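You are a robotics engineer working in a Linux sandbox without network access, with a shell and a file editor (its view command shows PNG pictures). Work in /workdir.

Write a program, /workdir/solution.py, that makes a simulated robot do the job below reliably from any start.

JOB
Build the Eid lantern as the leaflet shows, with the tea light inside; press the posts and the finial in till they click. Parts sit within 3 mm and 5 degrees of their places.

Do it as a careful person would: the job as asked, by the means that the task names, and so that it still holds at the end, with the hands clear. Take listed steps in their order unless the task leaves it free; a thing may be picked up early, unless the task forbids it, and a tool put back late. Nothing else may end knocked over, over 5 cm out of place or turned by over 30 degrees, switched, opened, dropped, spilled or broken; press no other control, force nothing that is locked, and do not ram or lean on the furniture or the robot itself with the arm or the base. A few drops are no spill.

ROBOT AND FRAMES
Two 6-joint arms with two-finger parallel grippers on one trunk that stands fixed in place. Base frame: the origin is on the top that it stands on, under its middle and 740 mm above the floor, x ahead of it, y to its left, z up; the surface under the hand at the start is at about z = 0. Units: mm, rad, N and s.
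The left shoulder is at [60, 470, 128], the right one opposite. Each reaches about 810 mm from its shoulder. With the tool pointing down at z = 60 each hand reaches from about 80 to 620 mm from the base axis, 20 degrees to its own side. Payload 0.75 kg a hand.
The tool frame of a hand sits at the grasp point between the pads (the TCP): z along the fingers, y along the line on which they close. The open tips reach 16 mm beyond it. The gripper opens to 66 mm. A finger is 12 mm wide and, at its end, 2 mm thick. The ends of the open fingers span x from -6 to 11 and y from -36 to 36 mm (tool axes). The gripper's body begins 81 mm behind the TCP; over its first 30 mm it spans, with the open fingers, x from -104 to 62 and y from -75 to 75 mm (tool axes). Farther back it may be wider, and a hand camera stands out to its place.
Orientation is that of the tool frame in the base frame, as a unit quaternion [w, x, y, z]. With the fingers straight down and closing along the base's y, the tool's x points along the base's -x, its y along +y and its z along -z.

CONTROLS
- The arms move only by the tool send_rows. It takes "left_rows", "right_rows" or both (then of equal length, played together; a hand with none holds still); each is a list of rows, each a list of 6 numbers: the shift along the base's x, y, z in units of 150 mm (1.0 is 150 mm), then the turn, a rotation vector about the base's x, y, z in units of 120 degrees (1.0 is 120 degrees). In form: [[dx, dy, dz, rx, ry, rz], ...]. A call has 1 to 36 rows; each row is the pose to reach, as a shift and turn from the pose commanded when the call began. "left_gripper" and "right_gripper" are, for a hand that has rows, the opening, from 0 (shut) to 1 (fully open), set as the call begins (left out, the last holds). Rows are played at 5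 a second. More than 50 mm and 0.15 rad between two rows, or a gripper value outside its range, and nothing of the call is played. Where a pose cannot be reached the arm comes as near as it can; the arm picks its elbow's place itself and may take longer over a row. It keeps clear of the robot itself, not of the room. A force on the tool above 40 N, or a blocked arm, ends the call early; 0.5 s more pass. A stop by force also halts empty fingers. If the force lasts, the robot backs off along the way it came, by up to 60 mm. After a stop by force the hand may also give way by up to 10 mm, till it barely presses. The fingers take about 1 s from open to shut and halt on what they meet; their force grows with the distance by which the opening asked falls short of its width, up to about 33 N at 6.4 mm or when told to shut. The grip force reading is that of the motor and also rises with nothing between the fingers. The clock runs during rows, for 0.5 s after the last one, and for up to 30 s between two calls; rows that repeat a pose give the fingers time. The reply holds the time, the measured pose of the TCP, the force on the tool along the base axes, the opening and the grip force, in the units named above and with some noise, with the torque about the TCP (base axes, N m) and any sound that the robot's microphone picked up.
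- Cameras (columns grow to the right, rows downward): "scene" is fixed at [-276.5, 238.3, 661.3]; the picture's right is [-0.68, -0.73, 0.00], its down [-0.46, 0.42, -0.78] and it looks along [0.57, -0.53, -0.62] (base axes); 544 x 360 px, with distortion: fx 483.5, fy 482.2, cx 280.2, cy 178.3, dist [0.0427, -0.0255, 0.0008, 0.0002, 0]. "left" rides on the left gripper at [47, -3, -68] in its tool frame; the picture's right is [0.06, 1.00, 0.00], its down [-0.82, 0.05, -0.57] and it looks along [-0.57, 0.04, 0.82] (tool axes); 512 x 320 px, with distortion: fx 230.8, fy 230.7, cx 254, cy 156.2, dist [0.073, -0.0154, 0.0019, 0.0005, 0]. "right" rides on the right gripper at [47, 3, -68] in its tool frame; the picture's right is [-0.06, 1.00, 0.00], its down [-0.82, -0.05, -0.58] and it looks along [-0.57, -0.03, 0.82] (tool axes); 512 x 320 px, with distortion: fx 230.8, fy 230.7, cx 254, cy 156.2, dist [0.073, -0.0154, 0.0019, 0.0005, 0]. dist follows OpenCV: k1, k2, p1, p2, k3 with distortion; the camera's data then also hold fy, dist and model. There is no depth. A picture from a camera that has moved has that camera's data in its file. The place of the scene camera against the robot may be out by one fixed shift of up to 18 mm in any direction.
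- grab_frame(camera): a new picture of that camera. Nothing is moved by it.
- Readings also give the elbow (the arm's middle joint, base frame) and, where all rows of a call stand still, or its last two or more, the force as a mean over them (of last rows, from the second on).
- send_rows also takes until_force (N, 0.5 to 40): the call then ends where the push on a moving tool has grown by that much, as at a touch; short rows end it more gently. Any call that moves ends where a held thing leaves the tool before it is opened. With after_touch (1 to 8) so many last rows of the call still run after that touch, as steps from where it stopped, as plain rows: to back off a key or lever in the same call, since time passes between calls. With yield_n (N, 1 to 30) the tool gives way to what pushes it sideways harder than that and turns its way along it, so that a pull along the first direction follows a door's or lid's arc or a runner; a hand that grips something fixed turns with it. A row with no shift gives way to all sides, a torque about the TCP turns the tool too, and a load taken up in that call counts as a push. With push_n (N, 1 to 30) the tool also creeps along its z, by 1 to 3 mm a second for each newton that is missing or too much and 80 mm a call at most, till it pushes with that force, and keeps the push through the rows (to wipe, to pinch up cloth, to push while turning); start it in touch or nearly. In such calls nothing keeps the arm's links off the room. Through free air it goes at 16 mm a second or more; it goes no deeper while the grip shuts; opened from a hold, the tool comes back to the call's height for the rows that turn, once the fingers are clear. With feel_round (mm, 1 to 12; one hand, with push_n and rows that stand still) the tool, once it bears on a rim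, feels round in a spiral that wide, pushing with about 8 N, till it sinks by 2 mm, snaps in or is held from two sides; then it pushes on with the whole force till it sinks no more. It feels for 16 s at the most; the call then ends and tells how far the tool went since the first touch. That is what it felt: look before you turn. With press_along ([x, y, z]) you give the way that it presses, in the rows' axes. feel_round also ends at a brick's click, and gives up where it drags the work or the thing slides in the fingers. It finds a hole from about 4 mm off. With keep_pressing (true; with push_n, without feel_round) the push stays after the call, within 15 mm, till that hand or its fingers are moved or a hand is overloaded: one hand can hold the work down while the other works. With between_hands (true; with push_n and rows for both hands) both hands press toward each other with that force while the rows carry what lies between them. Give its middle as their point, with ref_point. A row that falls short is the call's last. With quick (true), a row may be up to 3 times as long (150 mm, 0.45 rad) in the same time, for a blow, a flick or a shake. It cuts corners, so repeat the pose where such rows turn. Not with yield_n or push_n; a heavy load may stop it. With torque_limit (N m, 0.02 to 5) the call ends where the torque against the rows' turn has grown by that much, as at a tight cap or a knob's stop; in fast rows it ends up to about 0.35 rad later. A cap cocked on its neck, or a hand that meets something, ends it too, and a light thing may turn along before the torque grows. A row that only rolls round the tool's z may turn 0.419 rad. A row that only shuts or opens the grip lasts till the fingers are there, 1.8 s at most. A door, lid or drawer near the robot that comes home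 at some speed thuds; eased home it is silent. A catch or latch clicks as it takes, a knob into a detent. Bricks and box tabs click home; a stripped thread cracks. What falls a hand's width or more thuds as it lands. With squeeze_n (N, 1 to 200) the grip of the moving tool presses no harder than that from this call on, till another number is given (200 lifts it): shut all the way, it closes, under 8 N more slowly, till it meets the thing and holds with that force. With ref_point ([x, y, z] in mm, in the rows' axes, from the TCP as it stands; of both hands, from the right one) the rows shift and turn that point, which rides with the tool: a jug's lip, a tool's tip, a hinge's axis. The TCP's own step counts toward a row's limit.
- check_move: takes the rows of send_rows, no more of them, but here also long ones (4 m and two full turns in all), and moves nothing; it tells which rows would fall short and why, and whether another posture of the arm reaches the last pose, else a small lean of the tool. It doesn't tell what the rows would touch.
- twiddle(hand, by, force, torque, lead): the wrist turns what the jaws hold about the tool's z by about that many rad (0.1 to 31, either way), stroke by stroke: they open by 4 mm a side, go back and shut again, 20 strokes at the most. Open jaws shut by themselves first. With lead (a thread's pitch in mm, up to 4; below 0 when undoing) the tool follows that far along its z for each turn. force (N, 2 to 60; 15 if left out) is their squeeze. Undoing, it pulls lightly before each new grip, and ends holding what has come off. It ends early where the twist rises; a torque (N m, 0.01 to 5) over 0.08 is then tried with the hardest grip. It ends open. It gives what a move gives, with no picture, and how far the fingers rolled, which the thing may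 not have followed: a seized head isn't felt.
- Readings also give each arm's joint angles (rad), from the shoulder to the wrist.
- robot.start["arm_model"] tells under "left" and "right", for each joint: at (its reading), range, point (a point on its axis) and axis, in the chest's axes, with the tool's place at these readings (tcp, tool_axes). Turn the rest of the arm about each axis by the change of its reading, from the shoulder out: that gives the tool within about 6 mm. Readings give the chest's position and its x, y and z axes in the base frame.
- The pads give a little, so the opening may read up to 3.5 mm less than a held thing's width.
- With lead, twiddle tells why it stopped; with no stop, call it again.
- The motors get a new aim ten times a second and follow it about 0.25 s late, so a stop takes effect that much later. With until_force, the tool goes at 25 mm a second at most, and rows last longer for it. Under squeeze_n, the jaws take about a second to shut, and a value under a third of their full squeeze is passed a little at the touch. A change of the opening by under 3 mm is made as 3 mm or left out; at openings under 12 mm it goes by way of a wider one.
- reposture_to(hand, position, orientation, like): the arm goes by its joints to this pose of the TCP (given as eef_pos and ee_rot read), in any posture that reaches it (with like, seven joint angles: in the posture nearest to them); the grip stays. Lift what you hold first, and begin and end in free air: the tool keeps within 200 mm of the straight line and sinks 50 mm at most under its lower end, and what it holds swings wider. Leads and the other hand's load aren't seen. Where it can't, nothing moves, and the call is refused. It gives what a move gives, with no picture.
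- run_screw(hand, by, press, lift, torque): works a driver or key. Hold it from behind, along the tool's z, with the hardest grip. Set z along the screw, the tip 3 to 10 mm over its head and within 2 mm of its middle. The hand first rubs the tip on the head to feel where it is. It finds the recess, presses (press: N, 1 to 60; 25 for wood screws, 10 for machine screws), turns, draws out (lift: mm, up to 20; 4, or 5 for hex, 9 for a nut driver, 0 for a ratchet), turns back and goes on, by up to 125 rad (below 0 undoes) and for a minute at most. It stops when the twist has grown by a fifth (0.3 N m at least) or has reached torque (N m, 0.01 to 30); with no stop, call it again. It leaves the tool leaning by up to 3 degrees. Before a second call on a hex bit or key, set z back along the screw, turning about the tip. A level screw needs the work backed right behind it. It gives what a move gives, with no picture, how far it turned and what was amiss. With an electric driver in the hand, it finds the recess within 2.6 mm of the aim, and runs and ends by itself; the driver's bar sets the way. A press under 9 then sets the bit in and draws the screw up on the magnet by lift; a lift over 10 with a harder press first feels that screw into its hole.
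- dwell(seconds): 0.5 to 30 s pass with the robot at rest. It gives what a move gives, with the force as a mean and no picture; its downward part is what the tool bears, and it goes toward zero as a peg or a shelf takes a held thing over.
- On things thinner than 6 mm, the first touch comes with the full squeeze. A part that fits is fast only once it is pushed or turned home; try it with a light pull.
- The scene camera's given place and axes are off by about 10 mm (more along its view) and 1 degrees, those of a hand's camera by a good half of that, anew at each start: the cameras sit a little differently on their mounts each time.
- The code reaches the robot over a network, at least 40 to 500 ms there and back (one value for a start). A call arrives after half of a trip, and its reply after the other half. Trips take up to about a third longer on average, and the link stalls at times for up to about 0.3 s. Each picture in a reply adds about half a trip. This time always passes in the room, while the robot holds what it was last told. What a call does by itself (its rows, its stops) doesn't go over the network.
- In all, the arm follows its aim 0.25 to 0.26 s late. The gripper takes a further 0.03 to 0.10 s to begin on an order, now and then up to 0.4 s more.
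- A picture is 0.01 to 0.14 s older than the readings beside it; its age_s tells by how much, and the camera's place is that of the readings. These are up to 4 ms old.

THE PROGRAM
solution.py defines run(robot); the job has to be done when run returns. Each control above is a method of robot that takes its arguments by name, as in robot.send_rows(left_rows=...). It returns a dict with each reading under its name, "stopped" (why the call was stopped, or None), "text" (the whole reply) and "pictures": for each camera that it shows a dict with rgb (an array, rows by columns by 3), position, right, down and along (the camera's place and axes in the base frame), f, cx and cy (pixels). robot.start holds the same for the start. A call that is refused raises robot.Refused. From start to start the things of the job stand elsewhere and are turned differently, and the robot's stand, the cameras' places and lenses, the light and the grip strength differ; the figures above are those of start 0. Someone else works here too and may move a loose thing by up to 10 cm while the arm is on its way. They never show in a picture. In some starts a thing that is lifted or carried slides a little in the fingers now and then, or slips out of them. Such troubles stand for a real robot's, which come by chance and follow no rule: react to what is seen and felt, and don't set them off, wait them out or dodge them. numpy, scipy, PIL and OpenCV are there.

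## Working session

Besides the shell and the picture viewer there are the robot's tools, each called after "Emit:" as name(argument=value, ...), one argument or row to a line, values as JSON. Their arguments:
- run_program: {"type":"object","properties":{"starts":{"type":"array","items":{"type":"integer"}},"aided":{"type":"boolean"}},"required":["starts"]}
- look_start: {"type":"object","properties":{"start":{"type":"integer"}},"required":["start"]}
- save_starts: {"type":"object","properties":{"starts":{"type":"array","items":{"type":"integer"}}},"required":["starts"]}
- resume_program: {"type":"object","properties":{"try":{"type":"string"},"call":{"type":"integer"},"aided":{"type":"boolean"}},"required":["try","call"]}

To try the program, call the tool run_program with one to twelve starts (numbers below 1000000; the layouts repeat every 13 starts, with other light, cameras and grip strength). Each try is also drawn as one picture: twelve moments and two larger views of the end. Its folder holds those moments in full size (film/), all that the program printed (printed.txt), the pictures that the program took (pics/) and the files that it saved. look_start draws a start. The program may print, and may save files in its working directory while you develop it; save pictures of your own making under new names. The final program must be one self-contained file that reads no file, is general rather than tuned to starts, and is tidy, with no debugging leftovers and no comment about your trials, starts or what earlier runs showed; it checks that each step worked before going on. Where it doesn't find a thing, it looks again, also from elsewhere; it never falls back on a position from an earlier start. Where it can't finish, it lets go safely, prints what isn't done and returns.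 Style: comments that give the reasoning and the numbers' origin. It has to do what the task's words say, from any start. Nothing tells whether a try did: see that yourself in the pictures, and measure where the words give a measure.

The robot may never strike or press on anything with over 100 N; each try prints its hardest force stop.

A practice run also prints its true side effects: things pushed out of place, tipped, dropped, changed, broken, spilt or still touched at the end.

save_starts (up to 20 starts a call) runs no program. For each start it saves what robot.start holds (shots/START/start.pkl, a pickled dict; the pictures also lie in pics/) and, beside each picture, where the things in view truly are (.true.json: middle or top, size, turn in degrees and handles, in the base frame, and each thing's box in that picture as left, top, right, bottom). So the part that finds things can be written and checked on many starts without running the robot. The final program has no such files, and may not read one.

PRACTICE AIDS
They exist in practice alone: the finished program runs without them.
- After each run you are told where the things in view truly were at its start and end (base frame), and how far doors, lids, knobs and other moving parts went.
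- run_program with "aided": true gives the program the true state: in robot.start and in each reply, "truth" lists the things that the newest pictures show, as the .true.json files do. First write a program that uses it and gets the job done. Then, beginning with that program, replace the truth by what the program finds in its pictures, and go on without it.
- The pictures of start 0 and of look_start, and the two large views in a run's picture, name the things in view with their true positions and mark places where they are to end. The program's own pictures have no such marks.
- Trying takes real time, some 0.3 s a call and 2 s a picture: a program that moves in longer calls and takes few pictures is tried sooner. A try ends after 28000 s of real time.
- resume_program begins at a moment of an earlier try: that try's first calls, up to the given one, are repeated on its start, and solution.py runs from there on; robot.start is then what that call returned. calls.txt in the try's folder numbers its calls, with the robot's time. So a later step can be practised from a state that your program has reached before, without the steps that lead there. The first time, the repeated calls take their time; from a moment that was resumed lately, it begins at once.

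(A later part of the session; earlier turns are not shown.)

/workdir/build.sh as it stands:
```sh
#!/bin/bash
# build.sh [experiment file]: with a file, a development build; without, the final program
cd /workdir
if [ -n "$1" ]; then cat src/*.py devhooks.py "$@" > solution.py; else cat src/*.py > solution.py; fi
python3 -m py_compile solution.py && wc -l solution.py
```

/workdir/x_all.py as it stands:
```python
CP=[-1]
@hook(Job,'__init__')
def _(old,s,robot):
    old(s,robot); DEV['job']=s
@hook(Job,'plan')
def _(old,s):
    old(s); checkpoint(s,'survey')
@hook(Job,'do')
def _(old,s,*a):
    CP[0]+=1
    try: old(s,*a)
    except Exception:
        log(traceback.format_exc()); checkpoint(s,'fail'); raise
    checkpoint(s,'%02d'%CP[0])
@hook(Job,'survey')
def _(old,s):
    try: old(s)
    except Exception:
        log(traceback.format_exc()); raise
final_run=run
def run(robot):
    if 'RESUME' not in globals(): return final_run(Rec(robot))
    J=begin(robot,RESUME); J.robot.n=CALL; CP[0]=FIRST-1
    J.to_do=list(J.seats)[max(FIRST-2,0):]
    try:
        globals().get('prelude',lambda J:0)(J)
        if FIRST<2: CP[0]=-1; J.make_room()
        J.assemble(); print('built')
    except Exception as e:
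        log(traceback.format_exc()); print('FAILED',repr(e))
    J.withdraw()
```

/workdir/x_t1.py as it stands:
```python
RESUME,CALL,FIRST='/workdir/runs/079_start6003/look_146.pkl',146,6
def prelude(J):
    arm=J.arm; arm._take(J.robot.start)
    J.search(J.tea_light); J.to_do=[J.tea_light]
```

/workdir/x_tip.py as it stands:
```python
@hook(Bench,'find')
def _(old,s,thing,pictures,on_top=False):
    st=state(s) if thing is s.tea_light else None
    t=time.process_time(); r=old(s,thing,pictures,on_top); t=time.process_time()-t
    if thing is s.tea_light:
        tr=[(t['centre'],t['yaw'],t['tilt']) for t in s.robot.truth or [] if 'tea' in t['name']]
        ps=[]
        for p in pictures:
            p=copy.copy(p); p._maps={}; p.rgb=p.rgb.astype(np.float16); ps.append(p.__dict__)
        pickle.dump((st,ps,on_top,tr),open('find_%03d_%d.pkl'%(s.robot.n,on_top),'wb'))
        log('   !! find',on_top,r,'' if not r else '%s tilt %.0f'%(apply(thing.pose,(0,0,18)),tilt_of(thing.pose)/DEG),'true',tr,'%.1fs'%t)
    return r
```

```bash
cd /workdir && cat src/f_eyes.py
```

```text
# ---------------------------------------------------------------- finding things and getting about

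def spread(shifts, degrees):
    return np.r_[shifts, np.array(degrees) * DEG]


def raised(T, height):
    return shift(z=height) @ T


def backed(T, height):
    """Raised within the plane between the fingers, so that a rolled hand passes what lies between them."""
    up = Z - T[2, 1] * T[:3, 1]
    return shift(*up * height / up[2]) @ T


def off_table(T):
    """Whether the hand's body at T stays above the table and the boards on it."""
    return apply(T, HAND.corners)[:, 2].min() >= BOARD_TOP + 4


class Bench:
    """The right arm at the table: what it knows of the things, how it finds them, and how it gets about."""

    AREA = ((20, -680), (640, 200))
    # (x, y, z, heading, lean): together these show the whole area from above.
    VIEWS = [(300, -400, 280, 0, -20), (150, -220, 280, 0, -20), (270, -220, 280, 0, -20),
             (380, -220, 270, 0, -15), (290, -100, 260, 60, -10)]
    MORE_VIEWS = [(220, -330, 290, 90, -15), (330, -300, 280, -90, -15), (300, -540, 270, 0, -15),
                  (200, -60, 260, 90, -5), (400, -120, 240, 30, 0)]
    MIDDLE = (280, -380, 280)
    TRUNK_RADIUS = 45
    ON_TABLE = spread([15, 15, 0.05], [0.01, 0.01, 6])

    def __init__(self, robot):
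        self.robot, self.arm = robot, Arm(robot, "right")
        self.world = world = World(self.arm)
        self.base, self.rack = world.add("base", BASE), world.add("rack", RACK)
        self.posts = [world.add("post", POST) for _ in RACK_POSTS]
        self.panels = [world.add("panel", PANELS["green"]) for _ in RACK_PANELS]
        self.tea_light, self.roof = world.add("tea light", TEA_LIGHT), world.add("roof", ROOF)
        self.finial, self.board = world.add("finial", FINIAL), world.add("board", BOARD)
        # How far off a sweep may leave each of them. The small ones may be on the board or half on it.
        self.sweep_spread = {self.base: self.ON_TABLE, self.rack: self.ON_TABLE, self.board: self.ON_TABLE,
                             self.tea_light: spread([4, 4, 5], [1.5, 1.5, 0.01]),
                             self.roof: spread([5, 5, 5], [5, 5, 5]), self.finial: spread([4, 5, 4], [1, 15, 12])}
        self.sweep_spread.update({post: spread([3, 3, 4], [3, 3, 15]) for post in self.posts})
        self.leaflet, self.base_yaw, self.held, self.homes, self.seats = np.zeros((0, 3)), 0.0, None, {}, {}
        # The robot's own trunk, and this arm's column on its foot plate.
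        column = [circle(80, z) for z in range(0, 200, 20)] + [circle(100, 20, 48)]
        trunk = [circle(self.TRUNK_RADIUS, z) for z in range(0, 200, 20)]
        self.fixtures = self.body = np.vstack([np.vstack(column) + self.arm.shoulder * (1, 1, 0)] + trunk)

    # ---- finding

    def survey(self):
        arm, world = self.arm, self.world
        other = Arm(self.robot, "left")
        other.follow(other.arc_to(other.joints_for(shift(300, 420, 250) @ aimed(0))), 66)
        pictures = []
        for view in self.VIEWS:
            arm.follow(arm.arc_to(arm.joints_for(self.view_pose(*view))), 66)
            arm.wake()
            pictures.append(arm.look())
        arm.gains = table_gains([picture.rgb for picture in pictures])
        for picture in pictures:
            picture.rgb *= arm.gains.astype(np.float32)
        arm.mount = find_mount(pictures, arm.nominal_mount)
        # Till the base has taught the arm's errors, pictures do not fit together, so each is swept alone.
        if not any(self.find(self.base, [pictures[k]]) for k in (2, 3, 1, 0, 4)):
            self.search(self.base)
        for picture in sorted(pictures, key=lambda p: np.linalg.norm(p.q - world.last_q))[1:]:
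            self.study(picture, self.base)
        self.find_leaflet(pictures)
        self.find_wall(pictures)
        for post, T in zip(self.posts, RACK_POSTS):
            world.put(post, T, spread([0.3, 0.3, 0.1], [0.3, 0.3, 1]), self.rack)
        for panel, T in zip(self.panels, RACK_PANELS):
            world.put(panel, T, spread([0.5, 0.5, 0.1], [2, 0.1, 0.5]), self.rack)
        for thing in (self.rack, self.roof, self.tea_light, self.finial):
            if not self.find(thing, pictures):
                self.search(thing)
        self.find(self.board, pictures)
        self.read_colours(pictures)

    @staticmethod
    def view_pose(x, y, z, heading, lean):
        return shift(x, y, z) @ aimed(heading * DEG, lean * DEG)

    def find_leaflet(self, pictures):
        """The leaflet is the only wide white thing. It leans back by 20 degrees from its foot, 265 mm high."""
        plan = Plan(self.world, pictures, (380, -620), (720, 200))
        white = cv2.blur((plan.colour("white", 0)[0] > 0.15).astype(np.float32), (20, 20)) > 0.45
        foot = np.array([plan.xy[row, line.argmax()] for row, line in enumerate(white) if line.sum() > 20])
        if len(foot) > 20:
            # Its straight foot is taken from the middle of the rows, where nothing stands before it.
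            slope = np.median((foot[20:, 0] - foot[:-20, 0]) / (foot[20:, 1] - foot[:-20, 1]))
            x = np.median(foot[:, 0] - slope * foot[:, 1])
            ends = foot[np.abs(x + slope * foot[:, 1] - foot[:, 0]) < 20, 1]
            self.leaflet = np.array([(x + slope * y + 0.364 * z, y, z) for z in range(0, 280, 20)
                                     for y in np.arange(ends.min() - 30, ends.max() + 40, 20)]).reshape(-1, 3)

    def find_wall(self, pictures):
        """The room's wall runs along the table's right edge, some 20 mm beyond it."""
        plan = Plan(self.world, pictures, (100, -800), (400, -500))
        like, seen = plan.colour("table", 0)
        amount = (like * seen).sum(1) / np.maximum(seen.sum(1), 1)
        edge = plan.xy[np.argmax(amount > amount.max() / 2), 0, 1]
        wall = [(x, edge - 20, z) for x in range(0, 700, 25) for z in range(0, 500, 25)]
        self.fixtures = np.vstack([self.fixtures, wall])

    def read_colours(self, pictures):
        """The two panels whose faces show the most purple against green are the purple ones."""
        face = np.array([(x, 0, z) for x in np.linspace(-33, 33, 12) for z in np.linspace(25, 92, 12)])
        purple = np.zeros(len(self.panels))
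        for k, panel in enumerate(self.panels):
            seen = []
            for picture in pictures:
                to_camera = inv(self.arm.camera(picture))
                points = apply(to_camera @ self.world.where(panel), face)
                pixels = picture.project(points)
                shows = picture.inside(pixels) & (points[:, 2] > 20)
                for other in self.panels[:k] + self.panels[k + 1:]:
                    back = inv(to_camera @ self.world.where(other))
                    shows &= ~other.shape.hides(back[:3, 3], apply(back, points), 3)
                seen.append([picture.sample(pixels[None], picture.map(c))[0] @ shows for c in ("purple", "green")])
            amounts = np.sum(seen, 0)
            purple[k] = (amounts[0] + 1) / (amounts.sum() + 2)
        for rank, k in enumerate(np.argsort(-purple)):
            colour = "purple" if rank < 2 else "green"
            self.panels[k].name, self.panels[k].shape = colour + " panel", PANELS[colour]

    def within_bounds(self, plan):
        """The cells of a plan that are clear of the robot's trunk, and before the leaflet with its drawings."""
        allowed = np.linalg.norm(plan.xy, axis=2) > self.TRUNK_RADIUS + 10
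        if len(self.leaflet):
            foot = self.leaflet[self.leaflet[:, 2] == 0]
            allowed &= plan.xy[..., 0] < np.interp(plan.xy[..., 1], foot[:, 1], foot[:, 0], np.inf, np.inf)
        return allowed

    def close_ups(self, point):
        """Up to four pictures of a point from different sides, 230 mm off, with it just beyond the fingertips."""
        heading, pictures = np.arctan2(*(point - self.arm.shoulder)[1::-1]), []
        for lean, roll in ((-20, 0), (-5, 28), (15, 0), (-5, -28), (20, -25), (20, 25), (35, 0), (40, 25), (40, -25)):
            T = shift(*point) @ aimed(heading, lean * DEG, roll * DEG) @ shift(32, 0, -148)
            if len(pictures) < 4 and self.clearance(T, self.obstacles(), 66) > 15:
                with contextlib.suppress(Trouble):
                    self.travel(T, 66)
                    pictures.append(self.arm.look())
        return pictures

    def find_post(self, post, pictures):
        """A fallen post may lean on anything. So a streak of gold in the last picture that no known thing
        explains is looked at from several sides. Its edges then tell its roll, and at which end its peg is."""
        world, post.pose, post.on = self.world, None, None
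        golden = [t for t in world.things if world.known(t) and t not in (self.base, self.rack, self.board)]
        plan = Plan(world, pictures[-1:], *self.AREA, golden)
        allowed = self.within_bounds(plan)
        score, place = plan.sweep(POST, 0, allowed, 1)[0]
        # A post in full view scores 0.7, and what is not seen 0.3.
        if score < 0.45:
            return False
        pictures = self.close_ups(place[:3, 3] + 25 * Z)
        middle = Plan(world, pictures, *self.AREA, golden).bar(allowed) if len(pictures) > 1 else None
        return middle is not None and self.fit_post(post, pictures, middle)

    def fit_post(self, post, pictures, middle):
        """Fit a post whose middle is roughly known: first in every roll, then with its peg at either end."""
        world, play = self.world, self.sweep_spread[post]

        def fit_from(T, share):
            world.put(post, T, play * share)
            return world.fit(pictures, [post], 8)

        def peg(fit):
            return sum((marks.choose(fit.items[i][2], 1)[1] - 0.15)[marks.points[:, 2] < -0.5].sum()
                       for i, marks in fit.marks.items())
        fits = [fit_from(middle @ flat(0, 0, roll * DEG, -POST_LENGTH / 2), 1) for roll in range(0, 90, 18)]
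        fits += [fit_from(fit.poses[post], 1) for fit in fits]
        T = max(fits, key=lambda fit: fit.merits[post]).poses[post]
        ends = [T, T @ shift(z=POST_LENGTH) @ turn(X * np.pi)]
        fit = fit_from(max(ends, key=lambda U: peg(fit_from(U, 0.4))), 0.4)
        if fit.shows(post):
            world.keep(fit)
        else:
            post.pose = None
        return fit.shows(post)

    def stands_out(self, fit):
        """Among the tea light's many tipped poses, one also fits a drawing on the leaflet. So most of it has to
        show, and be white against a ring round it, which is 0.2 to 0.5 white on the leaflet and else under 0.15."""
        light, picture = self.tea_light, fit.picture
        seen = inv(self.arm.camera(picture)) @ fit.poses[light]
        body, ring = (picture.sample(picture.project(points)[None], picture.map("white")).mean()
                      for points in (apply(seen, circle(12, 8)), apply(seen, (0, 0, 8)) + circle(28, 0)))
        return fit.counts[light] > 30 and fit.shares[light] > 0.7 and body > 0.4 and ring < 0.15

    def find(self, thing, pictures, on_top=False):
        """Sweep the pictures for a loose thing's colours, and try the best places by its edges.
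        It is sought on the table and the board, or with `on_top` on the rack, the base and the like."""
        world, thing.pose, thing.on = self.world, None, None
        plan = Plan(world, pictures, *self.AREA, [self.held] if self.held else [])
        allowed = self.within_bounds(plan)
        for other in (self.base, self.rack) + (() if thing is self.board else (self.roof, self.tea_light)):
            if other.on is None and world.known(other) and not on_top:
                own = (plan.xy - other.pose[:2, 3]) @ other.pose[:2, :2]
                allowed &= (np.abs(own) > other.shape.corners[:, :2].max(0) + 3).any(2)
        floor = BASE_TOP if on_top else 0 if self.sweep_spread[thing] is self.ON_TABLE else BOARD_TOP / 2
        # Under its roof, the base is found by way of that.
        mark, on_thing = (self.roof, self.roof.pose) if self.roof.on is thing else (thing, np.eye(4))
        # The tea light's edges have a merit of 0.3 to 0.7, and a white corner of the leaflet up to 0.25.
        least_merit = 0.28 if thing is self.tea_light else 0
        # It can only have tipped over once it has been lifted.
        mixups = [] if thing is self.tea_light and thing not in self.homes else mark.shape.mixups
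        for score, place in plan.sweep(mark.shape, floor + on_thing[2, 3], allowed):
            # A big thing may be mostly hidden. The finial scores 0.6, and wood, being nearly gold, 0.15.
            if score < (0.3 if thing is self.finial else 0.1):
                break
            tries = []
            for rest in [mark.shape.rest] + mixups:
                T = place @ rest @ inv(on_thing)
                if thing is self.base:
                    # Of the square's four turns, the one nearest to the last keeps what is built on it in place.
                    T = T @ turn(Z * 90 * DEG * np.round(wrap(self.base_yaw - yaw_of(T)) / (90 * DEG)))
                world.put(thing, T, self.sweep_spread[thing])
                is_tipped = thing is self.tea_light and bool(tries)
                if is_tipped:
                    world.doubt(thing, spread([0, 0, 0], [3, 15, 0]))
                fits = [world.fit([picture], self.with_load(thing), 10) for picture in pictures]
                fits = [fit for fit in fits if fit.shows(mark) and fit.merits[mark] > least_merit
                        and (not is_tipped or self.stands_out(fit))]
                # From afar they look much alike, so a mix-up has to fit better by a tenth.
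                merit = sum(f.shares[mark] - 0.1 * bool(tries) for f in fits)
                tries.append((merit, T, sorted(fits, key=lambda f: -f.shares[mark] * f.counts[mark])))
            _, thing.pose, fits = max(tries, key=lambda t: t[0])
            if fits:
                world.keep(fits[0])
                for fit in fits[1:3]:
                    self.study(fit.picture, thing)
                return True
        thing.pose = None
        return False

    def search(self, thing):
        """Look for a loose thing: a small one first from here, then any from high up, beginning over and
        round where it was."""
        if thing not in self.sweep_spread:
            raise Gone(f"the {thing.name} has fallen, and the hand can take it only standing")
        views = self.VIEWS + self.MORE_VIEWS
        if thing.pose is not None:
            x, y = self.world.where(thing)[:2, 3]
            heading = np.arctan2(y - self.arm.shoulder[1], x - self.arm.shoulder[0]) / DEG
            views = sorted(views, key=lambda v: np.hypot(v[0] + 30 - x, v[1] - y))
            # The robot's own trunk is in the way of views nearer than 100 mm.
            views[2:2] = [(max(x + dx, 100), y + dy, 250, heading, -10) for dx, dy, _ in circle(120, 0, 6)]
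        if self.base.pose is not None:
            self.base_yaw = yaw_of(self.base.pose)

        def found_in(pictures):
            if thing in self.posts:
                return self.find_post(thing, pictures)
            # On top of other things only the white tea light is unmistakable; the rest is sought there last.
            return self.find(thing, pictures) or (thing is self.tea_light and self.find(thing, pictures, True))
        if thing in (self.tea_light, self.roof, self.finial) and found_in([self.arm.look()]):
            return
        self.rise(240 - self.arm.tool()[2, 3])
        thing.pose, thing.on = None, None
        pictures = []
        for T in (self.reachable(self.view_pose(*view)) for view in views):
            with contextlib.suppress(Trouble):
                if self.clearance(T, self.obstacles(), 66) > 0:
                    self.travel(T, None if self.held else 66)
                    pictures.append(self.arm.look())
                    if found_in(pictures[-2:]):
                        return
        if not (thing in (self.roof, self.finial) and any(self.find(thing, [p], True) for p in pictures)):
            raise Gone(f"the {thing.name} is nowhere to be seen")

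    def with_load(self, *things):
        """These things with all that stands on them or that they stand on."""
        return [t for t in self.world.things if t.root() in [thing.root() for thing in things]]

    def study(self, picture, *needed):
        """Learn from a picture about the needed things. Returns those of them that it does not show. Two
        things that stand on one vouch for it, and one of them does if it is merely out of sight."""
        wanted = self.with_load(*needed)
        while wanted:
            fit = self.world.fit([picture], wanted)
            wrong = [t for t in wanted if fit.counts[t] >= 12 and not fit.shows(t)]
            if not wrong:
                self.world.keep(fit)
                shown = [t for t in wanted if fit.shows(t)]
                vouched = [t for t in needed if sum(s.on is t for s in shown) >= (1 if t in wanted else 2)]
                return [t for t in needed if t not in shown + vouched]
            wanted.remove(min(wrong, key=fit.shares.get))
        return list(needed)

    # ---- getting about

    def obstacles(self, ignore=()):
        things = [t for t in self.world.things if self.world.known(t) and t is not self.held and t not in ignore]
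        return np.vstack([self.leaflet, self.fixtures] + [apply(self.world.where(t), t.shape.cloud()) for t in things])

    def clearance(self, T, obstacles, opening=None, load=True):
        """The room between the obstacles and the hand at T, with its fingers and what it holds."""
        opening = self.arm.opening if opening is None else opening
        parts = [(HAND, np.eye(4))] + [(finger, shift(y=side * opening / 2)) for side, finger in FINGERS]
        if self.held and load:
            parts.append((self.held.shape, self.held.pose))
        near = apply(inv(T), obstacles[np.linalg.norm(obstacles - T[:3, 3], axis=1) < 300])
        if not off_table(T):
            return -99
        over_table = apply(T @ parts[-1][1], parts[-1][0].corners)[:, 2].min() if self.held and load else 99
        return min(over_table, *(shape.distance(apply(inv(U), near)) for shape, U in parts))

    def near_body(self, poses):
        """The robot keeps up to 35 mm more room to its own body than this model does, so there it is asked."""
        return any(self.clearance(T, self.body, 66, False) < 35 for T in poses)

    def may_go_down(self, T, margin):
        """Whether the robot would bring the hand down to T, even if that were `margin` mm nearer to its body."""
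        arm, poses = self.arm, [raised(T, h) for h in (60, 60, 30, 0)]
        if not self.near_body(poses):
            return True
        inward = unit(min((arm.shoulder - T[:3, 3], -T[:3, 3]), key=lambda v: np.hypot(*v[:2])) * (1, 1, 0))
        stops = [arm.joints_for(self.reachable(shift(*inward * s) @ U)) for s, U in zip([-80] + [margin] * 3, poses)]
        stops = [q for q in stops if q is not None]
        # The way there is no part of the question; it only leads the joints round, 80 mm farther out.
        return not (stops and arm.balks([*np.linspace(arm.q, stops[0], 9)[1:], *stops[1:]], 8))

    def reachable(self, T):
        """T, leant away from the shoulder as little as the arm needs, about the foot of what it holds."""
        pivot = (T @ self.held.pose if self.held else T)[:3, 3]
        axis = unit(np.cross(pivot - self.arm.shoulder, Z))
        for lean in np.arange(0, 46, 3) * DEG:
            leant = shift(*pivot) @ turn(axis * lean) @ shift(*-pivot) @ T
            if self.arm.joints_for(raised(leant, 5)) is not None:
                return leant
        return T

    def rise(self, height):
        """Straight up by so much, or by as much of it as the arm can."""
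        for h in np.arange(height, 0, -10):
            path = self.arm.line_to(self.reachable(raised(self.arm.tool(), h)))
            if path:
                self.arm.follow(path)
                self.arm.wake()
                return

    def route(self, T, level, speed):
        """The joints along a way to T: straight up to a height, over in an arc, and straight down."""
        arm = self.arm
        up, down = (self.reachable(raised(U, level - U[2, 3])) if level > U[2, 3] + 10 else None
                    for U in (arm.tool(), T))
        path = [arm.q] if up is None else arm.line_to(up, speed * 0.7)
        over = None if path is None else arm.joints_for(T if down is None else down, path[-1])
        if over is None:
            return None
        last = [] if down is None else arm.line_to(T, speed * 0.7, over)
        return None if last is None else path[up is None:] + arm.arc_to(over, speed, path[-1]) + last

    def free_route(self, T, opening=None):
        """The lowest route to T that passes 15 mm clear of everything. Failing that, a tighter and slower one,
        or None. Right over an end it need only be as clear as that is, and 1 mm more for each 4 mm aside."""
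        arm = self.arm
        obstacles, here = self.obstacles(), arm.tool()
        width = max(arm.opening, opening or 0)
        ends = [(U[:2, 3], self.clearance(U, obstacles, fingers)) for U, fingers in ((here, width), (T, opening))]

        def passes(U, room, give):
            near_ends = (clear - give + np.linalg.norm(U[:2, 3] - at) / 4 for at, clear in ends)
            return self.clearance(U, obstacles, width) > min(room, *near_ends)
        for room, give, speed in ((15, 2.5, 45), (8, 4, 20), (3, 4, 12)):
            for level in np.arange(min(here[2, 3], T[2, 3]), 380, 25):
                path = self.route(T, level, 10)
                if path and all(passes(arm.tool(q), room, give) for q in path):
                    if not (self.near_body(map(arm.tool, path)) and arm.balks(path[::-1 - len(path) // 36][::-1])):
                        return self.route(T, level, speed)
        return None

    def travel(self, T, opening=None, detour=True):
        path = self.free_route(T, opening)
        if path is None and detour and self.arm.joints_for(T) is not None:
            # Near the wall or the leaflet the hand has no room to turn; high over the middle it has.
            # Fingers that are to narrow do so on the way there, and then need less room.
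            narrower = opening if opening is not None and opening < self.arm.opening else None
            self.travel(self.reachable(pose(self.arm.tool()[:3, :3], self.MIDDLE)), narrower, False)
            path = self.free_route(T, opening)
        if path is None:
            raise Trouble(f"there is no free way to {T[:3, 3].round()}")
        if not self.arm.follow(path, opening):
            raise Trouble(f"the arm was stopped on its way ({self.arm.stopped})")

    def best(self, poses, opening, obstacles, room=4, headroom=25, suits=None):
        """Which of some tool poses is the most upright and least twisted one that has room, can be
        reached, also from above, is rolled by under 45 degrees and `suits` what is to follow; else None."""
        costs = {}
        for k, T in enumerate(poses):
            q = self.arm.joints_for(T)
            above = None if q is None else self.arm.joints_for(raised(T, headroom))
            if above is not None and abs(T[2, 1]) < 0.7:
                costs[k] = 3 * (np.pi - tilt_of(T)) + 0.25 * abs(q[3]) + 0.25 * abs(q[5]) + 2 * (abs(q[4]) < 0.5)
        for k in sorted(costs, key=costs.get):
            if all(self.clearance(raised(poses[k], h), obstacles, opening, False) > room for h in (0, 20, 40, 60)):
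                if (suits is None or suits(k)) and self.may_go_down(poses[k], min(room + 3, 6)):
                    return k
        return None
```

```bash
cd /workdir && diff -ru /tmp/src_079 src; cat devhooks.py; awk 'length>120' src/*.py
```

```text
diff -ru /tmp/src_079/c_shapes.py src/c_shapes.py
--- /tmp/src_079/c_shapes.py	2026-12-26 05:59:58.242906407 +0000
+++ src/c_shapes.py	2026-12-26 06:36:29.362463982 +0000
@@ -49,7 +49,7 @@
 POST_LENGTH, PEG_LENGTH = 100.0, 12.0
 POST_TOP = BASE_TOP + POST_LENGTH
 PANEL_WIDTH, PANEL_HEIGHT, PANEL_THICKNESS = 75.0, 97.0, 2.0
-TEA_LIGHT_HEIGHT, RING_HEIGHT = 16.0, 4.0
+TEA_LIGHT_HEIGHT, OVERTURNED, RING_HEIGHT = 16.0, 132.5, 4.0
 COLLAR_TOP, EAVE_DEPTH, FINIAL_PEG, CRESCENT_MIDDLE = 62.0, 7.0, 9.8, 28.0
 RACK_DEPTH = 13.0
 RACK_POSTS = [shift(x, y, 21) for y in (-40, -95) for x in (28, -28)]
@@ -109,13 +109,21 @@
     return Shape(0.3, 7.0).mesh(walls + [(low[::-1], "card"), (high, "card")], True).solid(low + high)
 
 
+def tipped(degrees):
+    """The tea light's pose when it is tilted so far about x, with its middle over the origin and its rim on z = 0."""
+    T = turn(X * degrees * DEG) @ shift(z=-TEA_LIGHT_HEIGHT / 2)
+    return shift(z=19 * T[2, 1] + abs(T[2, 3])) @ T
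+
+
 def tea_light_shape():
     top = TEA_LIGHT_HEIGHT
     shape = Shape().stack([circle(19, 0), circle(19, top)], ["white"] * 3, creases=True)
     flame = [circle(r, z, 12) for r, z in ((2.5, top), (4.4, 22), (4.2, 27), (0.7, 35.7))]
     shape.stack(flame, [None, "gold", "gold", "gold", None])
     shape.patch("white", np.vstack([circle(11, top), circle(15, top)])).patch("white", circle(29, top / 2), -1)
-    return shape.patch("gold", circle(1.5, 25, 4), 0.3).lying(0)
+    # After a fall it may also lie on its wall, or on its rim and its flame's tip.
+    fallen = [turn(Z * a) @ tipped(degrees) for degrees in (90, OVERTURNED) for a in ALL_ROUND[::3]]
+    return shape.patch("gold", circle(1.5, 25, 4), 0.3).lying(0, None, fallen)
 
 
 def roof_shape():
diff -ru /tmp/src_079/f_eyes.py src/f_eyes.py
--- /tmp/src_079/f_eyes.py	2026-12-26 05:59:58.242848082 +0000
+++ src/f_eyes.py	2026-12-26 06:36:29.363540340 +0000
@@ -16,6 +16,11 @@
     return shift(*up * height / up[2]) @ T
 
 
+def off_table(T):
+    """Whether the hand's body at T stays above the table and the boards on it."""
+    return apply(T, HAND.corners)[:, 2].min() >= BOARD_TOP + 4
+
+
 class Bench:
     """The right arm at the table: what it knows of the things, how it finds them, and how it gets about."""
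 
@@ -183,6 +188,15 @@
             post.pose = None
         return fit.shows(post)
 
+    def stands_out(self, fit):
+        """Among the tea light's many tipped poses, one also fits a drawing on the leaflet. So most of it has to
+        show, and be white against a ring round it, which is 0.2 to 0.5 white on the leaflet and else under 0.15."""
+        light, picture = self.tea_light, fit.picture
+        seen = inv(self.arm.camera(picture)) @ fit.poses[light]
+        body, ring = (picture.sample(picture.project(points)[None], picture.map("white")).mean()
+                      for points in (apply(seen, circle(12, 8)), apply(seen, (0, 0, 8)) + circle(28, 0)))
+        return fit.counts[light] > 30 and fit.shares[light] > 0.7 and body > 0.4 and ring < 0.15
+
     def find(self, thing, pictures, on_top=False):
         """Sweep the pictures for a loose thing's colours, and try the best places by its edges.
         It is sought on the table and the board, or with `on_top` on the rack, the base and the like."""
@@ -198,19 +212,25 @@
         mark, on_thing = (self.roof, self.roof.pose) if self.roof.on is thing else (thing, np.eye(4))
         # The tea light's edges have a merit of 0.3 to 0.7, and a white corner of the leaflet up to 0.25.
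         least_merit = 0.28 if thing is self.tea_light else 0
+        # It can only have tipped over once it has been lifted.
+        mixups = [] if thing is self.tea_light and thing not in self.homes else mark.shape.mixups
         for score, place in plan.sweep(mark.shape, floor + on_thing[2, 3], allowed):
             # A big thing may be mostly hidden. The finial scores 0.6, and wood, being nearly gold, 0.15.
             if score < (0.3 if thing is self.finial else 0.1):
                 break
             tries = []
-            for rest in [mark.shape.rest] + mark.shape.mixups:
+            for rest in [mark.shape.rest] + mixups:
                 T = place @ rest @ inv(on_thing)
                 if thing is self.base:
                     # Of the square's four turns, the one nearest to the last keeps what is built on it in place.
                     T = T @ turn(Z * 90 * DEG * np.round(wrap(self.base_yaw - yaw_of(T)) / (90 * DEG)))
                 world.put(thing, T, self.sweep_spread[thing])
+                is_tipped = thing is self.tea_light and bool(tries)
+                if is_tipped:
+                    world.doubt(thing, spread([0, 0, 0], [3, 15, 0]))
                 fits = [world.fit([picture], self.with_load(thing), 10) for picture in pictures]
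-                fits = [fit for fit in fits if fit.shows(mark) and fit.merits[mark] > least_merit]
+                fits = [fit for fit in fits if fit.shows(mark) and fit.merits[mark] > least_merit
+                        and (not is_tipped or self.stands_out(fit))]
                 # From afar they look much alike, so a mix-up has to fit better by a tenth.
                 merit = sum(f.shares[mark] - 0.1 * bool(tries) for f in fits)
                 tries.append((merit, T, sorted(fits, key=lambda f: -f.shares[mark] * f.counts[mark])))
@@ -290,7 +310,7 @@
         if self.held and load:
             parts.append((self.held.shape, self.held.pose))
         near = apply(inv(T), obstacles[np.linalg.norm(obstacles - T[:3, 3], axis=1) < 300])
-        if apply(T, HAND.corners)[:, 2].min() < BOARD_TOP + 4:
+        if not off_table(T):
             return -99
         over_table = apply(T @ parts[-1][1], parts[-1][0].corners)[:, 2].min() if self.held and load else 99
         return min(over_table, *(shape.distance(apply(inv(U), near)) for shape, U in parts))
diff -ru /tmp/src_079/g_job.py src/g_job.py
--- /tmp/src_079/g_job.py	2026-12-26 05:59:58.242972535 +0000
+++ src/g_job.py	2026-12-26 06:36:29.363780329 +0000
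@@ -52,6 +52,12 @@
             for heading in headings for lean in leans]
 
 
+def tipped_light_poses(T, headings, leans):
+    """Across its middle, with the tips 6 mm past that."""
+    middle = apply(T, (0, 0, TEA_LIGHT_HEIGHT / 2))
+    return [pinch(middle, heading, lean) @ shift(z=6) for heading in headings for lean in leans]
+
+
 def roof_poses(T):
     return [T @ pinch((0, 0, COLLAR_TOP - 16), heading, lean) for heading in QUARTERS for lean in (0, 8, 16, 24)]
 
@@ -85,6 +91,8 @@
 FINIAL_GRIP = Grip(18, 27, finial_poses)
 # Held near its top and at 60 degrees at most, a post can be stood up with the hand clear of the table.
 POST_BY_TOP = Grip(16, 30, fallen_post_poses((85, 70), range(-60, 61, 10)), True)
+# Held square to its axis, a tipped tea light is brought from overturned to 53 degrees by leans of 40 each way.
+TIPPED_LIGHT_GRIP = Grip(38, 56, lambda T: [T @ G for G in tipped_light_poses(np.eye(4), QUARTERS[1::2], (91, -91))])
 # For fetching them out of a tight spot, any grip will do.
 POST_ANYHOW = [Grip(16, 28, fallen_post_poses((50, 70, 30, 92, 8), range(-130, 131, 10), roll), True)
                for roll in (0, 16, 32)]
@@ -297,7 +305,7 @@
         # If it sits rolled in the fingers, it is laid down rolled, to keep the hand off the table.
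         rolls = (0, 90, -90, 180) if part in self.posts else sorted(range(-90, 91, 10), key=abs)
         rests = [rest @ turn(Z * roll * DEG) for roll in rolls]
-        rest = next((T for T in rests if self.clearance(T @ inv(part.pose), obstacles[:0], load=False) > 0), rest)
+        rest = next((T for T in rests if off_table(T @ inv(part.pose))), rest)
         spots = [np.array([x, y]) for x in range(130, 520, 25) for y in range(-600, -80, 25)]
         spots = [spot for spot in spots if 220 < np.linalg.norm(arm.shoulder[:2] - spot) < 490]
         for room, spot in itertools.product((12, 5), sorted(spots, key=lambda p: np.linalg.norm(p - here))):
@@ -311,8 +319,8 @@
 
             def roomy(k):
                 return self.way_to(part, grip, lies[k], None, ignore, coming, room) is not None
-            # A round part has room in all its turns or in none.
-            if part.shape.repeats or roomy(0):
+            # The upright tea light has room in all its turns or in none.
+            if grip is not TEA_LIGHT_GRIP or roomy(0):
                 k = self.best(hands, grip.opening, standing,
                               suits=lambda k: roomy(k) and self.free_route(raised(hands[k], 25)))
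                 if k is not None:
@@ -519,7 +527,11 @@
                     [(aside, 45) for aside in (95, -95, 70, -70)])
 
     def free(self, part):
-        """Move a small part aside if the hand won't be able to take it once the earlier parts are in."""
+        """Move a small part aside if the hand won't be able to take it once the earlier parts are in.
+        Returns whether it is then ready to be taken."""
+        if part is self.tea_light and tilt_of(part.pose) > 60 * DEG:
+            self.turn_up(part)
+            return False
         grip, anyhow = TEA_LIGHT_GRIP, [TEA_LIGHT_ANYHOW]
         if part is self.finial:
             lies_flat = abs(part.pose[2, 0]) < 0.5
@@ -541,6 +553,22 @@
         except Trouble:
             self.lay(self.free_spot(shift(z=8) @ turn(X * 90 * DEG) @ shift(z=-POST_LENGTH / 2), POST_BY_TOP))
 
+    def turn_up(self, light):
+        """Right a tipped tea light. It balances at 65 degrees, so from 53 it sinks onto its foot. Where there is
+        no room for the grip that this takes, it is first carried as it lies to where there is."""
+        # It is round, so its x is counted as level.
+        T = light.pose = light.pose @ turn(Z * np.arctan2(-light.pose[2, 0], light.pose[2, 1]))
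+        if self.way_to(light, TIPPED_LIGHT_GRIP, T, room=1.5) is not None:
+            self.pick(light, TIPPED_LIGHT_GRIP)
+            self.lay(self.free_spot(tipped(53), TEA_LIGHT_GRIP))
+        else:
+            # Its two rims hold it like a ball, with the pads up to 48 degrees askew. Between the posts
+            # the hand has to be square to the base.
+            headings = [a for a in yaw_of(self.base.pose) + ALL_ROUND if abs(about_z(a)[:, 1] @ T[:3, 2]) < 0.75]
+            self.pick(light, Grip(38.5, 52, lambda U: tipped_light_poses(U, headings, range(-36, 37, 6))))
+            self.lay(self.free_spot(tipped(tilt_of(T) / DEG), TIPPED_LIGHT_GRIP))
+        self.search(light)
+
     def set_post(self, post):
         seat = self.seats[post]
         if tilt_of(self.world.where(post)) > 10 * DEG:
@@ -560,9 +588,10 @@
         if not self.seated(light):
             if light.on is self.base:
                 self.pick(light, square_on, ignore=self.posts)
-            else:
-                self.free(light)
+            elif self.free(light):
                 self.pick(light, TEA_LIGHT_GRIP)
+            else:
+                return False
             # It is round, so it is counted as turned the way that the hand holds it.
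             light.pose = light.pose @ turn(Z * -yaw_of(aimed(0) @ light.pose))
             self.enter(seat, 44, 0.5, 3, ignore=self.posts + [self.base])


# ======== development only
import pickle, os, time, traceback, copy
np.set_printoptions(precision=2, suppress=True, linewidth=200)
class Rec:
    def __init__(s, robot): s.r=robot; s.start=robot.start; s.Refused=robot.Refused; s.n=0; s.last=None; s.truth=robot.start.get('truth'); s.t=0; s.npic=0
    def watch(s):
        seen=s.__dict__.setdefault('seen',{})
        for t in s.truth:
            if any(k in t['name'] for k in ('base','rack','roof','tea','finial','board')):
                c=np.array(t['centre']); old=seen.get(t['name']); J=DEV['job']
                held=J is not None and J.held is not None and J.held.name.split()[0] in t['name']
                if old is not None and not held and not old[1] and np.linalg.norm(c-old[0])>8: log('!! MOVED',t['name'],old[0],'->',c,'yaw',t['yaw'],'tilt',t['tilt'])
                seen[t['name']]=(c,held)
    def __getattr__(s,name):
        if name.startswith('__'): raise AttributeError(name)
        def call(**kw):
            s.n+=1; r=getattr(s.r,name)(**kw)
            if r.get('truth'):
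                s.truth=r['truth']; s.watch()
            if name=='grab_frame': s.npic+=1
            s.t=r.get('t',s.t); s.last=r
            return r
        return call
LOG=open('log.txt','w'); DEV={'verbose':True,'draw':True,'job':None,'point':None}
def log(*a): print(*a,file=LOG,flush=True)
def hook(cls,name):
    def deco(f):
        old=getattr(cls,name)
        setattr(cls,name,lambda s,*a,**k:f(old,s,*a,**k))
    return deco
def rel(J):
    """held thing against the base, else the tool in the world"""
    if J is None: return ''
    if J.held is not None and J.base.pose is not None:
        T=inv(J.base.pose)@J.world.where(J.held); v=six(turn(Z*-(yaw_of(T)-wrap(yaw_of(T),np.pi/2)))@T)
        return 'held %s %s'%(T[:3,3],v[3:]/DEG)
    return 'tool %s'%J.arm.tool()[:3,3].round(1)
@hook(Arm,'send')
def _(old,s,aims,opening=None,**k):
    import sys
    try: ok=old(s,aims,opening,**k)
    except Lost:
        log('%3d %6.1f !! LOST'%(s.robot.n,s.robot.t),DEV['job'].held and DEV['job'].held.name,rel(DEV['job']),'o%.1f'%s.opening,s.stopped,s.robot.last['text'].partition('heard')[2][:40]); raise
    r=s.robot.last
    extra=[l for l in r['text'].split('\n') if not l.startswith(('t:','left_','right_','chest','right joints'))]
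    f=sys._getframe(2); who=f.f_code.co_name
    if who=='follow': who=f.f_back.f_code.co_name
    if s.side=='right': log('%3d %6.1f %-8s'%(s.robot.n,s.robot.t,who),rel(DEV['job']),'F',s.force.round(1),'o%.1f'%s.opening,s.stopped or '',' '.join(extra)[:200])
    return ok
def overlay(fit,pic,scale=2):
    im=(255*np.clip(pic.rgb/255,0,1)**0.75).astype(np.uint8)[:,:,::-1]
    im=cv2.resize(im,None,fx=scale,fy=scale,interpolation=cv2.INTER_CUBIC)
    for i,m in fit.marks.items():
        if not len(m.points) or m.picture is not pic: continue
        T=fit.items[i][2]; g,w=m.choose(T,1.5); uv=pic.project(apply(T,m.points))
        for p,ww in zip(uv,w):
            cv2.circle(im,tuple(int(v) for v in ((p+0.5)*scale-0.5)*16),12,(0,255,0) if ww>0.15 else (0,0,255),-1,cv2.LINE_AA,4)
    return im
def state(J):
    W=J.world; idx=lambda o: None if o is None else 'arm' if o is J.arm else W.things.index(o)
    return copy.deepcopy(dict(arm={k:v for k,v in J.arm.__dict__.items() if k!='robot'},cov=W.cov,last_q=W.last_q,leaflet=J.leaflet,held=idx(J.held),
        things=[(t.name,t.pose,idx(t.on)) for t in W.things],extra={k:v for k,v in J.__dict__.items() if k in ('fixtures',)},seats=[(idx(t),idx(s.on),s.pose,s.turns,s.rim) for t,s in J.seats.items()],homes=[(idx(t),idx(s.on),s.pose,s.turns,s.rim) for t,s in J.homes.items()]))
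def restore(J,st):
    st=copy.deepcopy(st); W=J.world; J.arm.__dict__.update(st['arm']); W.cov,W.last_q,J.leaflet=np.pad(st['cov'],(0,len(W.cov)-len(st['cov']))),st['last_q'],st['leaflet']
    ref=lambda i: None if i is None else J.arm if i=='arm' else W.things[i]
    for t,(name,T,on) in zip(W.things,st['things']):
        t.name,t.pose,t.on=name,T,ref(on)
        if 'panel' in name: t.shape=PANELS[name.split()[0]]
    J.held=ref(st['held']); J.__dict__.update(st['extra']); J.seats={ref(t):Seat(ref(o),*r) for t,o,*r in st.get('seats',[])}; J.homes={ref(t):Seat(ref(o),*r) for t,o,*r in st.get('homes',[])}
def checkpoint(J,tag):
    n=J.robot.n; pickle.dump(state(J),open('cp_%s.pkl'%tag,'wb')); log('== checkpoint',tag,'call',n,'t',J.robot.t)
@hook(World,'fit')
def _(old,s,pic,wanted,*a,**k):
    fit=old(s,pic,wanted,*a,**k); DEV['fit']=fit
    return fit
@hook(Bench,'study')
def _(old,s,pic,*needed):
    n=s.robot.n; before=rel(s); held=None if s.held is None else s.held.pose.copy()
    fresh=s.robot.last is not None and 'pictures' in s.robot.last and not hasattr(pic,'n'); pic.n=n
    if DEV['draw'] and fresh and s.finial.pose is not None:
        p=copy.copy(pic); p._maps={}; p.rgb=pic.rgb.astype(np.float16)
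        pickle.dump((state(s),p.__dict__,[s.world.things.index(t) for t in needed]),open('look_%03d.pkl'%n,'wb'))
    missing=old(s,pic,*needed); fit=DEV['fit']
    if s.finial.pose is not None:
        log('%3d   look'%n,' '.join('%s %.2f/%d'%(t.name[:6],fit.shares[t],fit.counts[t]) for t in fit.shares if fit.counts[t]),'s%.1f'%fit.surprise,
            'MISSING %s'%[t.name for t in missing] if missing else '','' if held is None else 'grip %s'%(gap(held,s.held.pose)*[1,1,1,57.3,57.3,57.3]),'->',rel(s))
        if DEV['draw']: cv2.imwrite('fit_%03d.jpg'%n,overlay(fit,pic))
    return missing
@hook(Handling,'follow_slide')
def _(old,s,pic):
    a=s.held.pose; old(s,pic)
    if s.held.pose is not a: log('%3d   !! SLIDE'%s.robot.n,s.held.name,gap(a,s.held.pose)*[1,1,1,57.3,57.3,57.3])
@hook(Bench,'search')
def _(old,s,thing,*a,**k):
    log('%3d   !! SEARCH'%s.robot.n,thing.name); r=old(s,thing,*a,**k); log('   found',thing.name,six(s.world.where(thing))*[1,1,1,57.3,57.3,57.3]); return r
@hook(Handling,'sits')
def _(old,s,part,*a,**k):
    ok=old(s,part,*a,**k); log('  seated' if ok else '  !! NOT seated',part.name,six(inv(s.seats[part].pose)@part.pose)*[1,1,1,57.3,57.3,57.3]); return ok
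@hook(Trouble,'__init__')
def _(old,s,*a):
    old(s,*a); log('   !! %s'%type(s).__name__,*a)
@hook(Lost,'__init__')
def _(old,s,*a):
    old(s,*a)
    if 'fingers' not in a[0]: log('   !! Lost',*a)
@hook(Handling,'shove')
def _(old,s,part):
    log('   !! SHOVE',part.name,part.pose[:3,3]); old(s,part); log('   shoved to',part.pose[:3,3])
def begin(robot,resume=None):
    J=Job(Rec(robot)); DEV['job']=J
    if resume:
        st=pickle.load(open(resume,'rb')); restore(J,st[0] if isinstance(st,tuple) else st)
    return J
@hook(Arm,'balks')
def _(old,s,path,*a):
    b=old(s,path,*a); DEV['asks']=DEV.get('asks',0)+1
    if DEV['verbose']: log('%3d %6.1f ask %s'%(s.robot.n,s.robot.t,'pose' if a else 'route'),s.tool(path[-1])[:3,3].round(),'NO '+s.robot.last['text'][28:130] if b else 'yes')
    return b
@hook(Handling,'first_with_room')
def _(old,s,part,grips,rooms):
    g=old(s,part,grips,rooms); log('   grip for',part.name,grips.index(g),six(part.pose)[:3]); return g
```

```bash
cd /workdir && ./build.sh x_all.py x_tip.py x_t1.py && cat x_t2.py x_t3.py
```

```text
2425 solution.py
import random
def tip(J,k,spot=None):
    L=J.tea_light; arm=J.arm
    J.pick(L,Grip(38,56,lambda T:tea_light_poses(T,leans=(36,-36))))
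    tilt,h=[(84,2),(125,70),(100,40),(140,120)][k%4]
    obs=J.obstacles(); st=obs[obs[:,2]>9]
    spots=[(x,y) for x in range(150,460,20) for y in range(-520,-120,20)]; random.shuffle(spots)
    for x,y in [spot] if spot is not None else spots:
        if spot is None and np.linalg.norm(st[:,:2]-(x,y),axis=1).min()<60: continue
        z=obs[np.linalg.norm(obs[:,:2]-(x,y),axis=1)<25,2].max(initial=0)
        U=[flat(x,y,a,z+h)@tipped(tilt)@turn(Z*(np.arctan2(L.pose[2,1],L.pose[2,0])*-1))@inv(L.pose) for a in ALL_ROUND]
        i=J.best(U,56,st,10,suits=lambda i:J.free_route(raised(U[i],20)))
        if i is not None: break
    else: raise Trouble('no test spot')
    J.travel(raised(U[i],20)); arm.straight(U[i]); arm.grip(56); arm.grip(56)
    log('   !! DROP',tilt,h,J.world.where(L)[:3,3])
def run(robot):
    J=begin(robot); J.survey(); J.plan(); L=J.tea_light
    seed=int(abs(J.base.pose[0,3])*10); random.seed(seed)
    for k in range(seed,seed+3):
        try:
            tip(J,k)
            J.held=None; J.world.put(L,J.arm.tool()@L.pose,J.DROPPED); J.rise(45); J.arm.look()
            tr=[t for t in J.robot.truth if 'tea' in t['name']]
            pose0=L.pose; L.pose=None; J.rise(240-J.arm.tool()[2,3]); ps=[]
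            if k==seed:
                for v in J.VIEWS+J.MORE_VIEWS:
                    with contextlib.suppress(Trouble):
                        J.travel(J.reachable(J.view_pose(*v)),66); p=J.arm.look(); tr=[t for t in J.robot.truth if 'tea' in t['name']] or tr
                        p=copy.copy(p); p._maps={}; p.rgb=p.rgb.astype(np.float16); ps.append(p.__dict__)
                pickle.dump((state(J),ps,None,[(t['centre'],t['yaw'],t['tilt']) for t in tr]),open('tour.pkl','wb'))
            L.pose=pose0; J.search(L)
            J.do(J.free,L,TEA_LIGHT_GRIP); log('   !! RIGHTED',L.pose[:3,3],tilt_of(L.pose)/DEG); print('ok',k%4)
        except Exception as e:
            log(traceback.format_exc()); print('FAILED',k%4,repr(e)); break
    J.withdraw()
import random
def true_light(J): return [(t['centre'],t['yaw'],t['tilt']) for t in J.robot.truth if 'tea' in t['name']]
def put_tipped(J,tilt):
    L=J.tea_light; arm=J.arm
    obs=J.obstacles(); st=obs[obs[:,2]>9]
    spots=[(x,y) for x in range(170,440,20) for y in range(-520,-120,20)]; random.shuffle(spots)
    for x,y in spots:
        near=obs[np.linalg.norm(obs[:,:2]-(x,y),axis=1)<45,2]
        if np.linalg.norm(st[:,:2]-(x,y),axis=1).min()<50 or (len(near) and not J.on_board((x,y),30)): continue
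        U=[flat(x,y,a,near.max(initial=0))@tipped(tilt)@turn(Z*-np.arctan2(L.pose[2,1],L.pose[2,0])) for a in ALL_ROUND]
        i=J.best([u@inv(L.pose) for u in U],56,st,10,suits=lambda i:J.free_route(raised(U[i]@inv(L.pose),25)))
        if i is not None: return J.lay(U[i])
    raise Trouble('no test spot')
def tour(J,name):
    L=J.tea_light; ps=[]; tr=[]; pose0=L.pose
    def snap():
        nonlocal tr
        p=J.arm.look(); tr=true_light(J) or tr
        p=copy.copy(p); p._maps={}; p.rgb=p.rgb.astype(np.float16); ps.append(p.__dict__)
    snap(); J.rise(240-J.arm.tool()[2,3]); x,y=L.pose[:2,3]
    heading=np.arctan2(y-J.arm.shoulder[1],x-J.arm.shoulder[0])/DEG
    for v in J.VIEWS+J.MORE_VIEWS[:3]+[(max(x+dx,100),y+dy,250,heading,-10) for dx,dy,_ in circle(120,0,4)]:
        with contextlib.suppress(Trouble):
            T=J.reachable(J.view_pose(*v))
            if J.clearance(T,J.obstacles(),66)>0: J.travel(T,66); snap()
    pickle.dump((state(J),ps,None,tr),open('tour_%s.pkl'%name,'wb')); log('!! tour',name,L.pose[:3,3],tilt_of(L.pose)/DEG,tr)
def run(robot):
    J=begin(robot); L=J.tea_light; keep=TEA_LIGHT.mixups; TEA_LIGHT.mixups=[]; J.survey(); J.plan(); TEA_LIGHT.mixups=keep
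    random.seed(int(abs(J.base.pose[0,3])*10))
    try:
        J.pick(L,Grip(38,56,lambda T:tea_light_poses(T,leans=(36,-36),height=4)))
        put_tipped(J,77); L.pose=L.pose@turn(Z*np.arctan2(-L.pose[2,1],-L.pose[2,0]))
        L.pose=shift(*apply(L.pose,(0,0,8)))@turn(Z*np.arctan2(L.pose[1,2],L.pose[0,2]))@shift(z=-19)@tipped(90); J.world.doubt(L,spread([4,4,4],[8,8,0]))
        tour(J,'side')
        J.pick(L,Grip(38,56,lambda T:[T@G for G in tipped_light_poses(np.eye(4),HALVES,(112,-112))]))
        put_tipped(J,130); J.world.doubt(L,spread([4,4,4],[8,8,0]))
        tour(J,'over')
    except Exception as e:
        log(traceback.format_exc()); print('FAILED',repr(e))
    J.withdraw()
```

Emit:
resume_program(
  try="079_start6003",
  call=146,
  aided=true,
)

```text
start 6003: the program ran to its end; ended at 555 s after 142 calls; force stops 0; side effects: none; picture: runs/084_start6003/film.png
truly, at the start (base frame, mm): lantern base middle [386.0, -207.0, 11.0], turned 75.0 degrees; green lantern panel middle [336.0, 7.0, 57.0], turned -86.0 degrees; purple lantern panel middle [302.0, 5.0, 57.0], turned -86.0 degrees; purple lantern panel middle [234.0, -1.0, 57.0], turned -86.0 degrees; green lantern panel middle [268.0, 2.0, 57.0], turned -86.0 degrees; battery tea light middle [245.0, -347.0, 26.0], turned -134.0 degrees; lantern roof middle [190.0, -162.0, 31.0], turned 107.0 degrees; lantern post middle [126.0, 19.0, 65.0], turned -86.0 degrees; lantern post middle [131.0, -37.0, 65.0], turned -86.0 degrees; lantern post middle [181.0, 23.0, 65.0], turned -86.0 degrees; lantern post middle [186.0, -33.0, 65.0], turned -86.0 degrees; crescent finial middle [424.0, -365.0, 9.0], turned -32.0 degrees; lantern parts rack middle [223.0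, -2.0, 11.0], turned -86.0 degrees; lantern parts board middle [285.0, -377.0, 10.0], turned -88.0 degrees; green t-shirt middle [254.0, 258.0, 23.0], its own corners (two of the hem, then the upper outer ends) [[165.0, 238.0, 2.0], [235.0, 179.0, 15.0], [309.0, 170.0, 11.0], [219.0, 359.0, 1.0]], the middle of its top edge [361.0, 225.0, 14.0], 24% lying open; lantern leaflet middle [571.0, -110.0, 133.0], turned -90.0 degrees
truly, at the end (base frame, mm): lantern base middle [384.0, -209.0, 11.0], turned 75.0 degrees; green lantern panel middle [334.0, 7.0, 56.0], turned -85.0 degrees; purple lantern panel middle [300.0, 4.0, 56.0], turned -85.0 degrees; purple lantern panel middle [234.0, -1.0, 57.0], turned -85.0 degrees; green lantern panel middle [268.0, 1.0, 57.0], turned -85.0 degrees; battery tea light middle [384.0, -210.0, 36.0], turned -44.0 degrees; lantern roof middle [190.0, -162.0, 31.0], turned 107.0 degrees; lantern post middle [332.0, -239.0, 62.0], turned -105.0 degrees; lantern post middle [354.0, -158.0, 62.0], turned -106.0 degrees; lantern post middle [414.0, -261.0, 62.0], turned -105.0 degrees; lantern post middle [435.0, -180.0, 62.0], turned -105.0 degrees; crescent finial middle [424.0, -365.0, 9.0], turned -32.0 degrees; lantern leaflet middle [571.0, -110.0, 133.0], turned -90.0 degrees; lantern parts board middle [277.0, -384.0, 10.0], turned -89.0 degrees; green t-shirt middle [254.0, 258.0, 23.0], its own corners (two of the hem, then the upper outer ends) [[165.0, 238.0, 2.0], [235.0, 179.0, 15.0], [309.0, 170.0, 11.0], [219.0, 359.0, 1.0]], the middle of its top edge [361.0, 225.0, 14.0], 24% lying open; lantern parts rack middle [223.0, -2.0, 11.0], turned -85.0 degrees
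built
```

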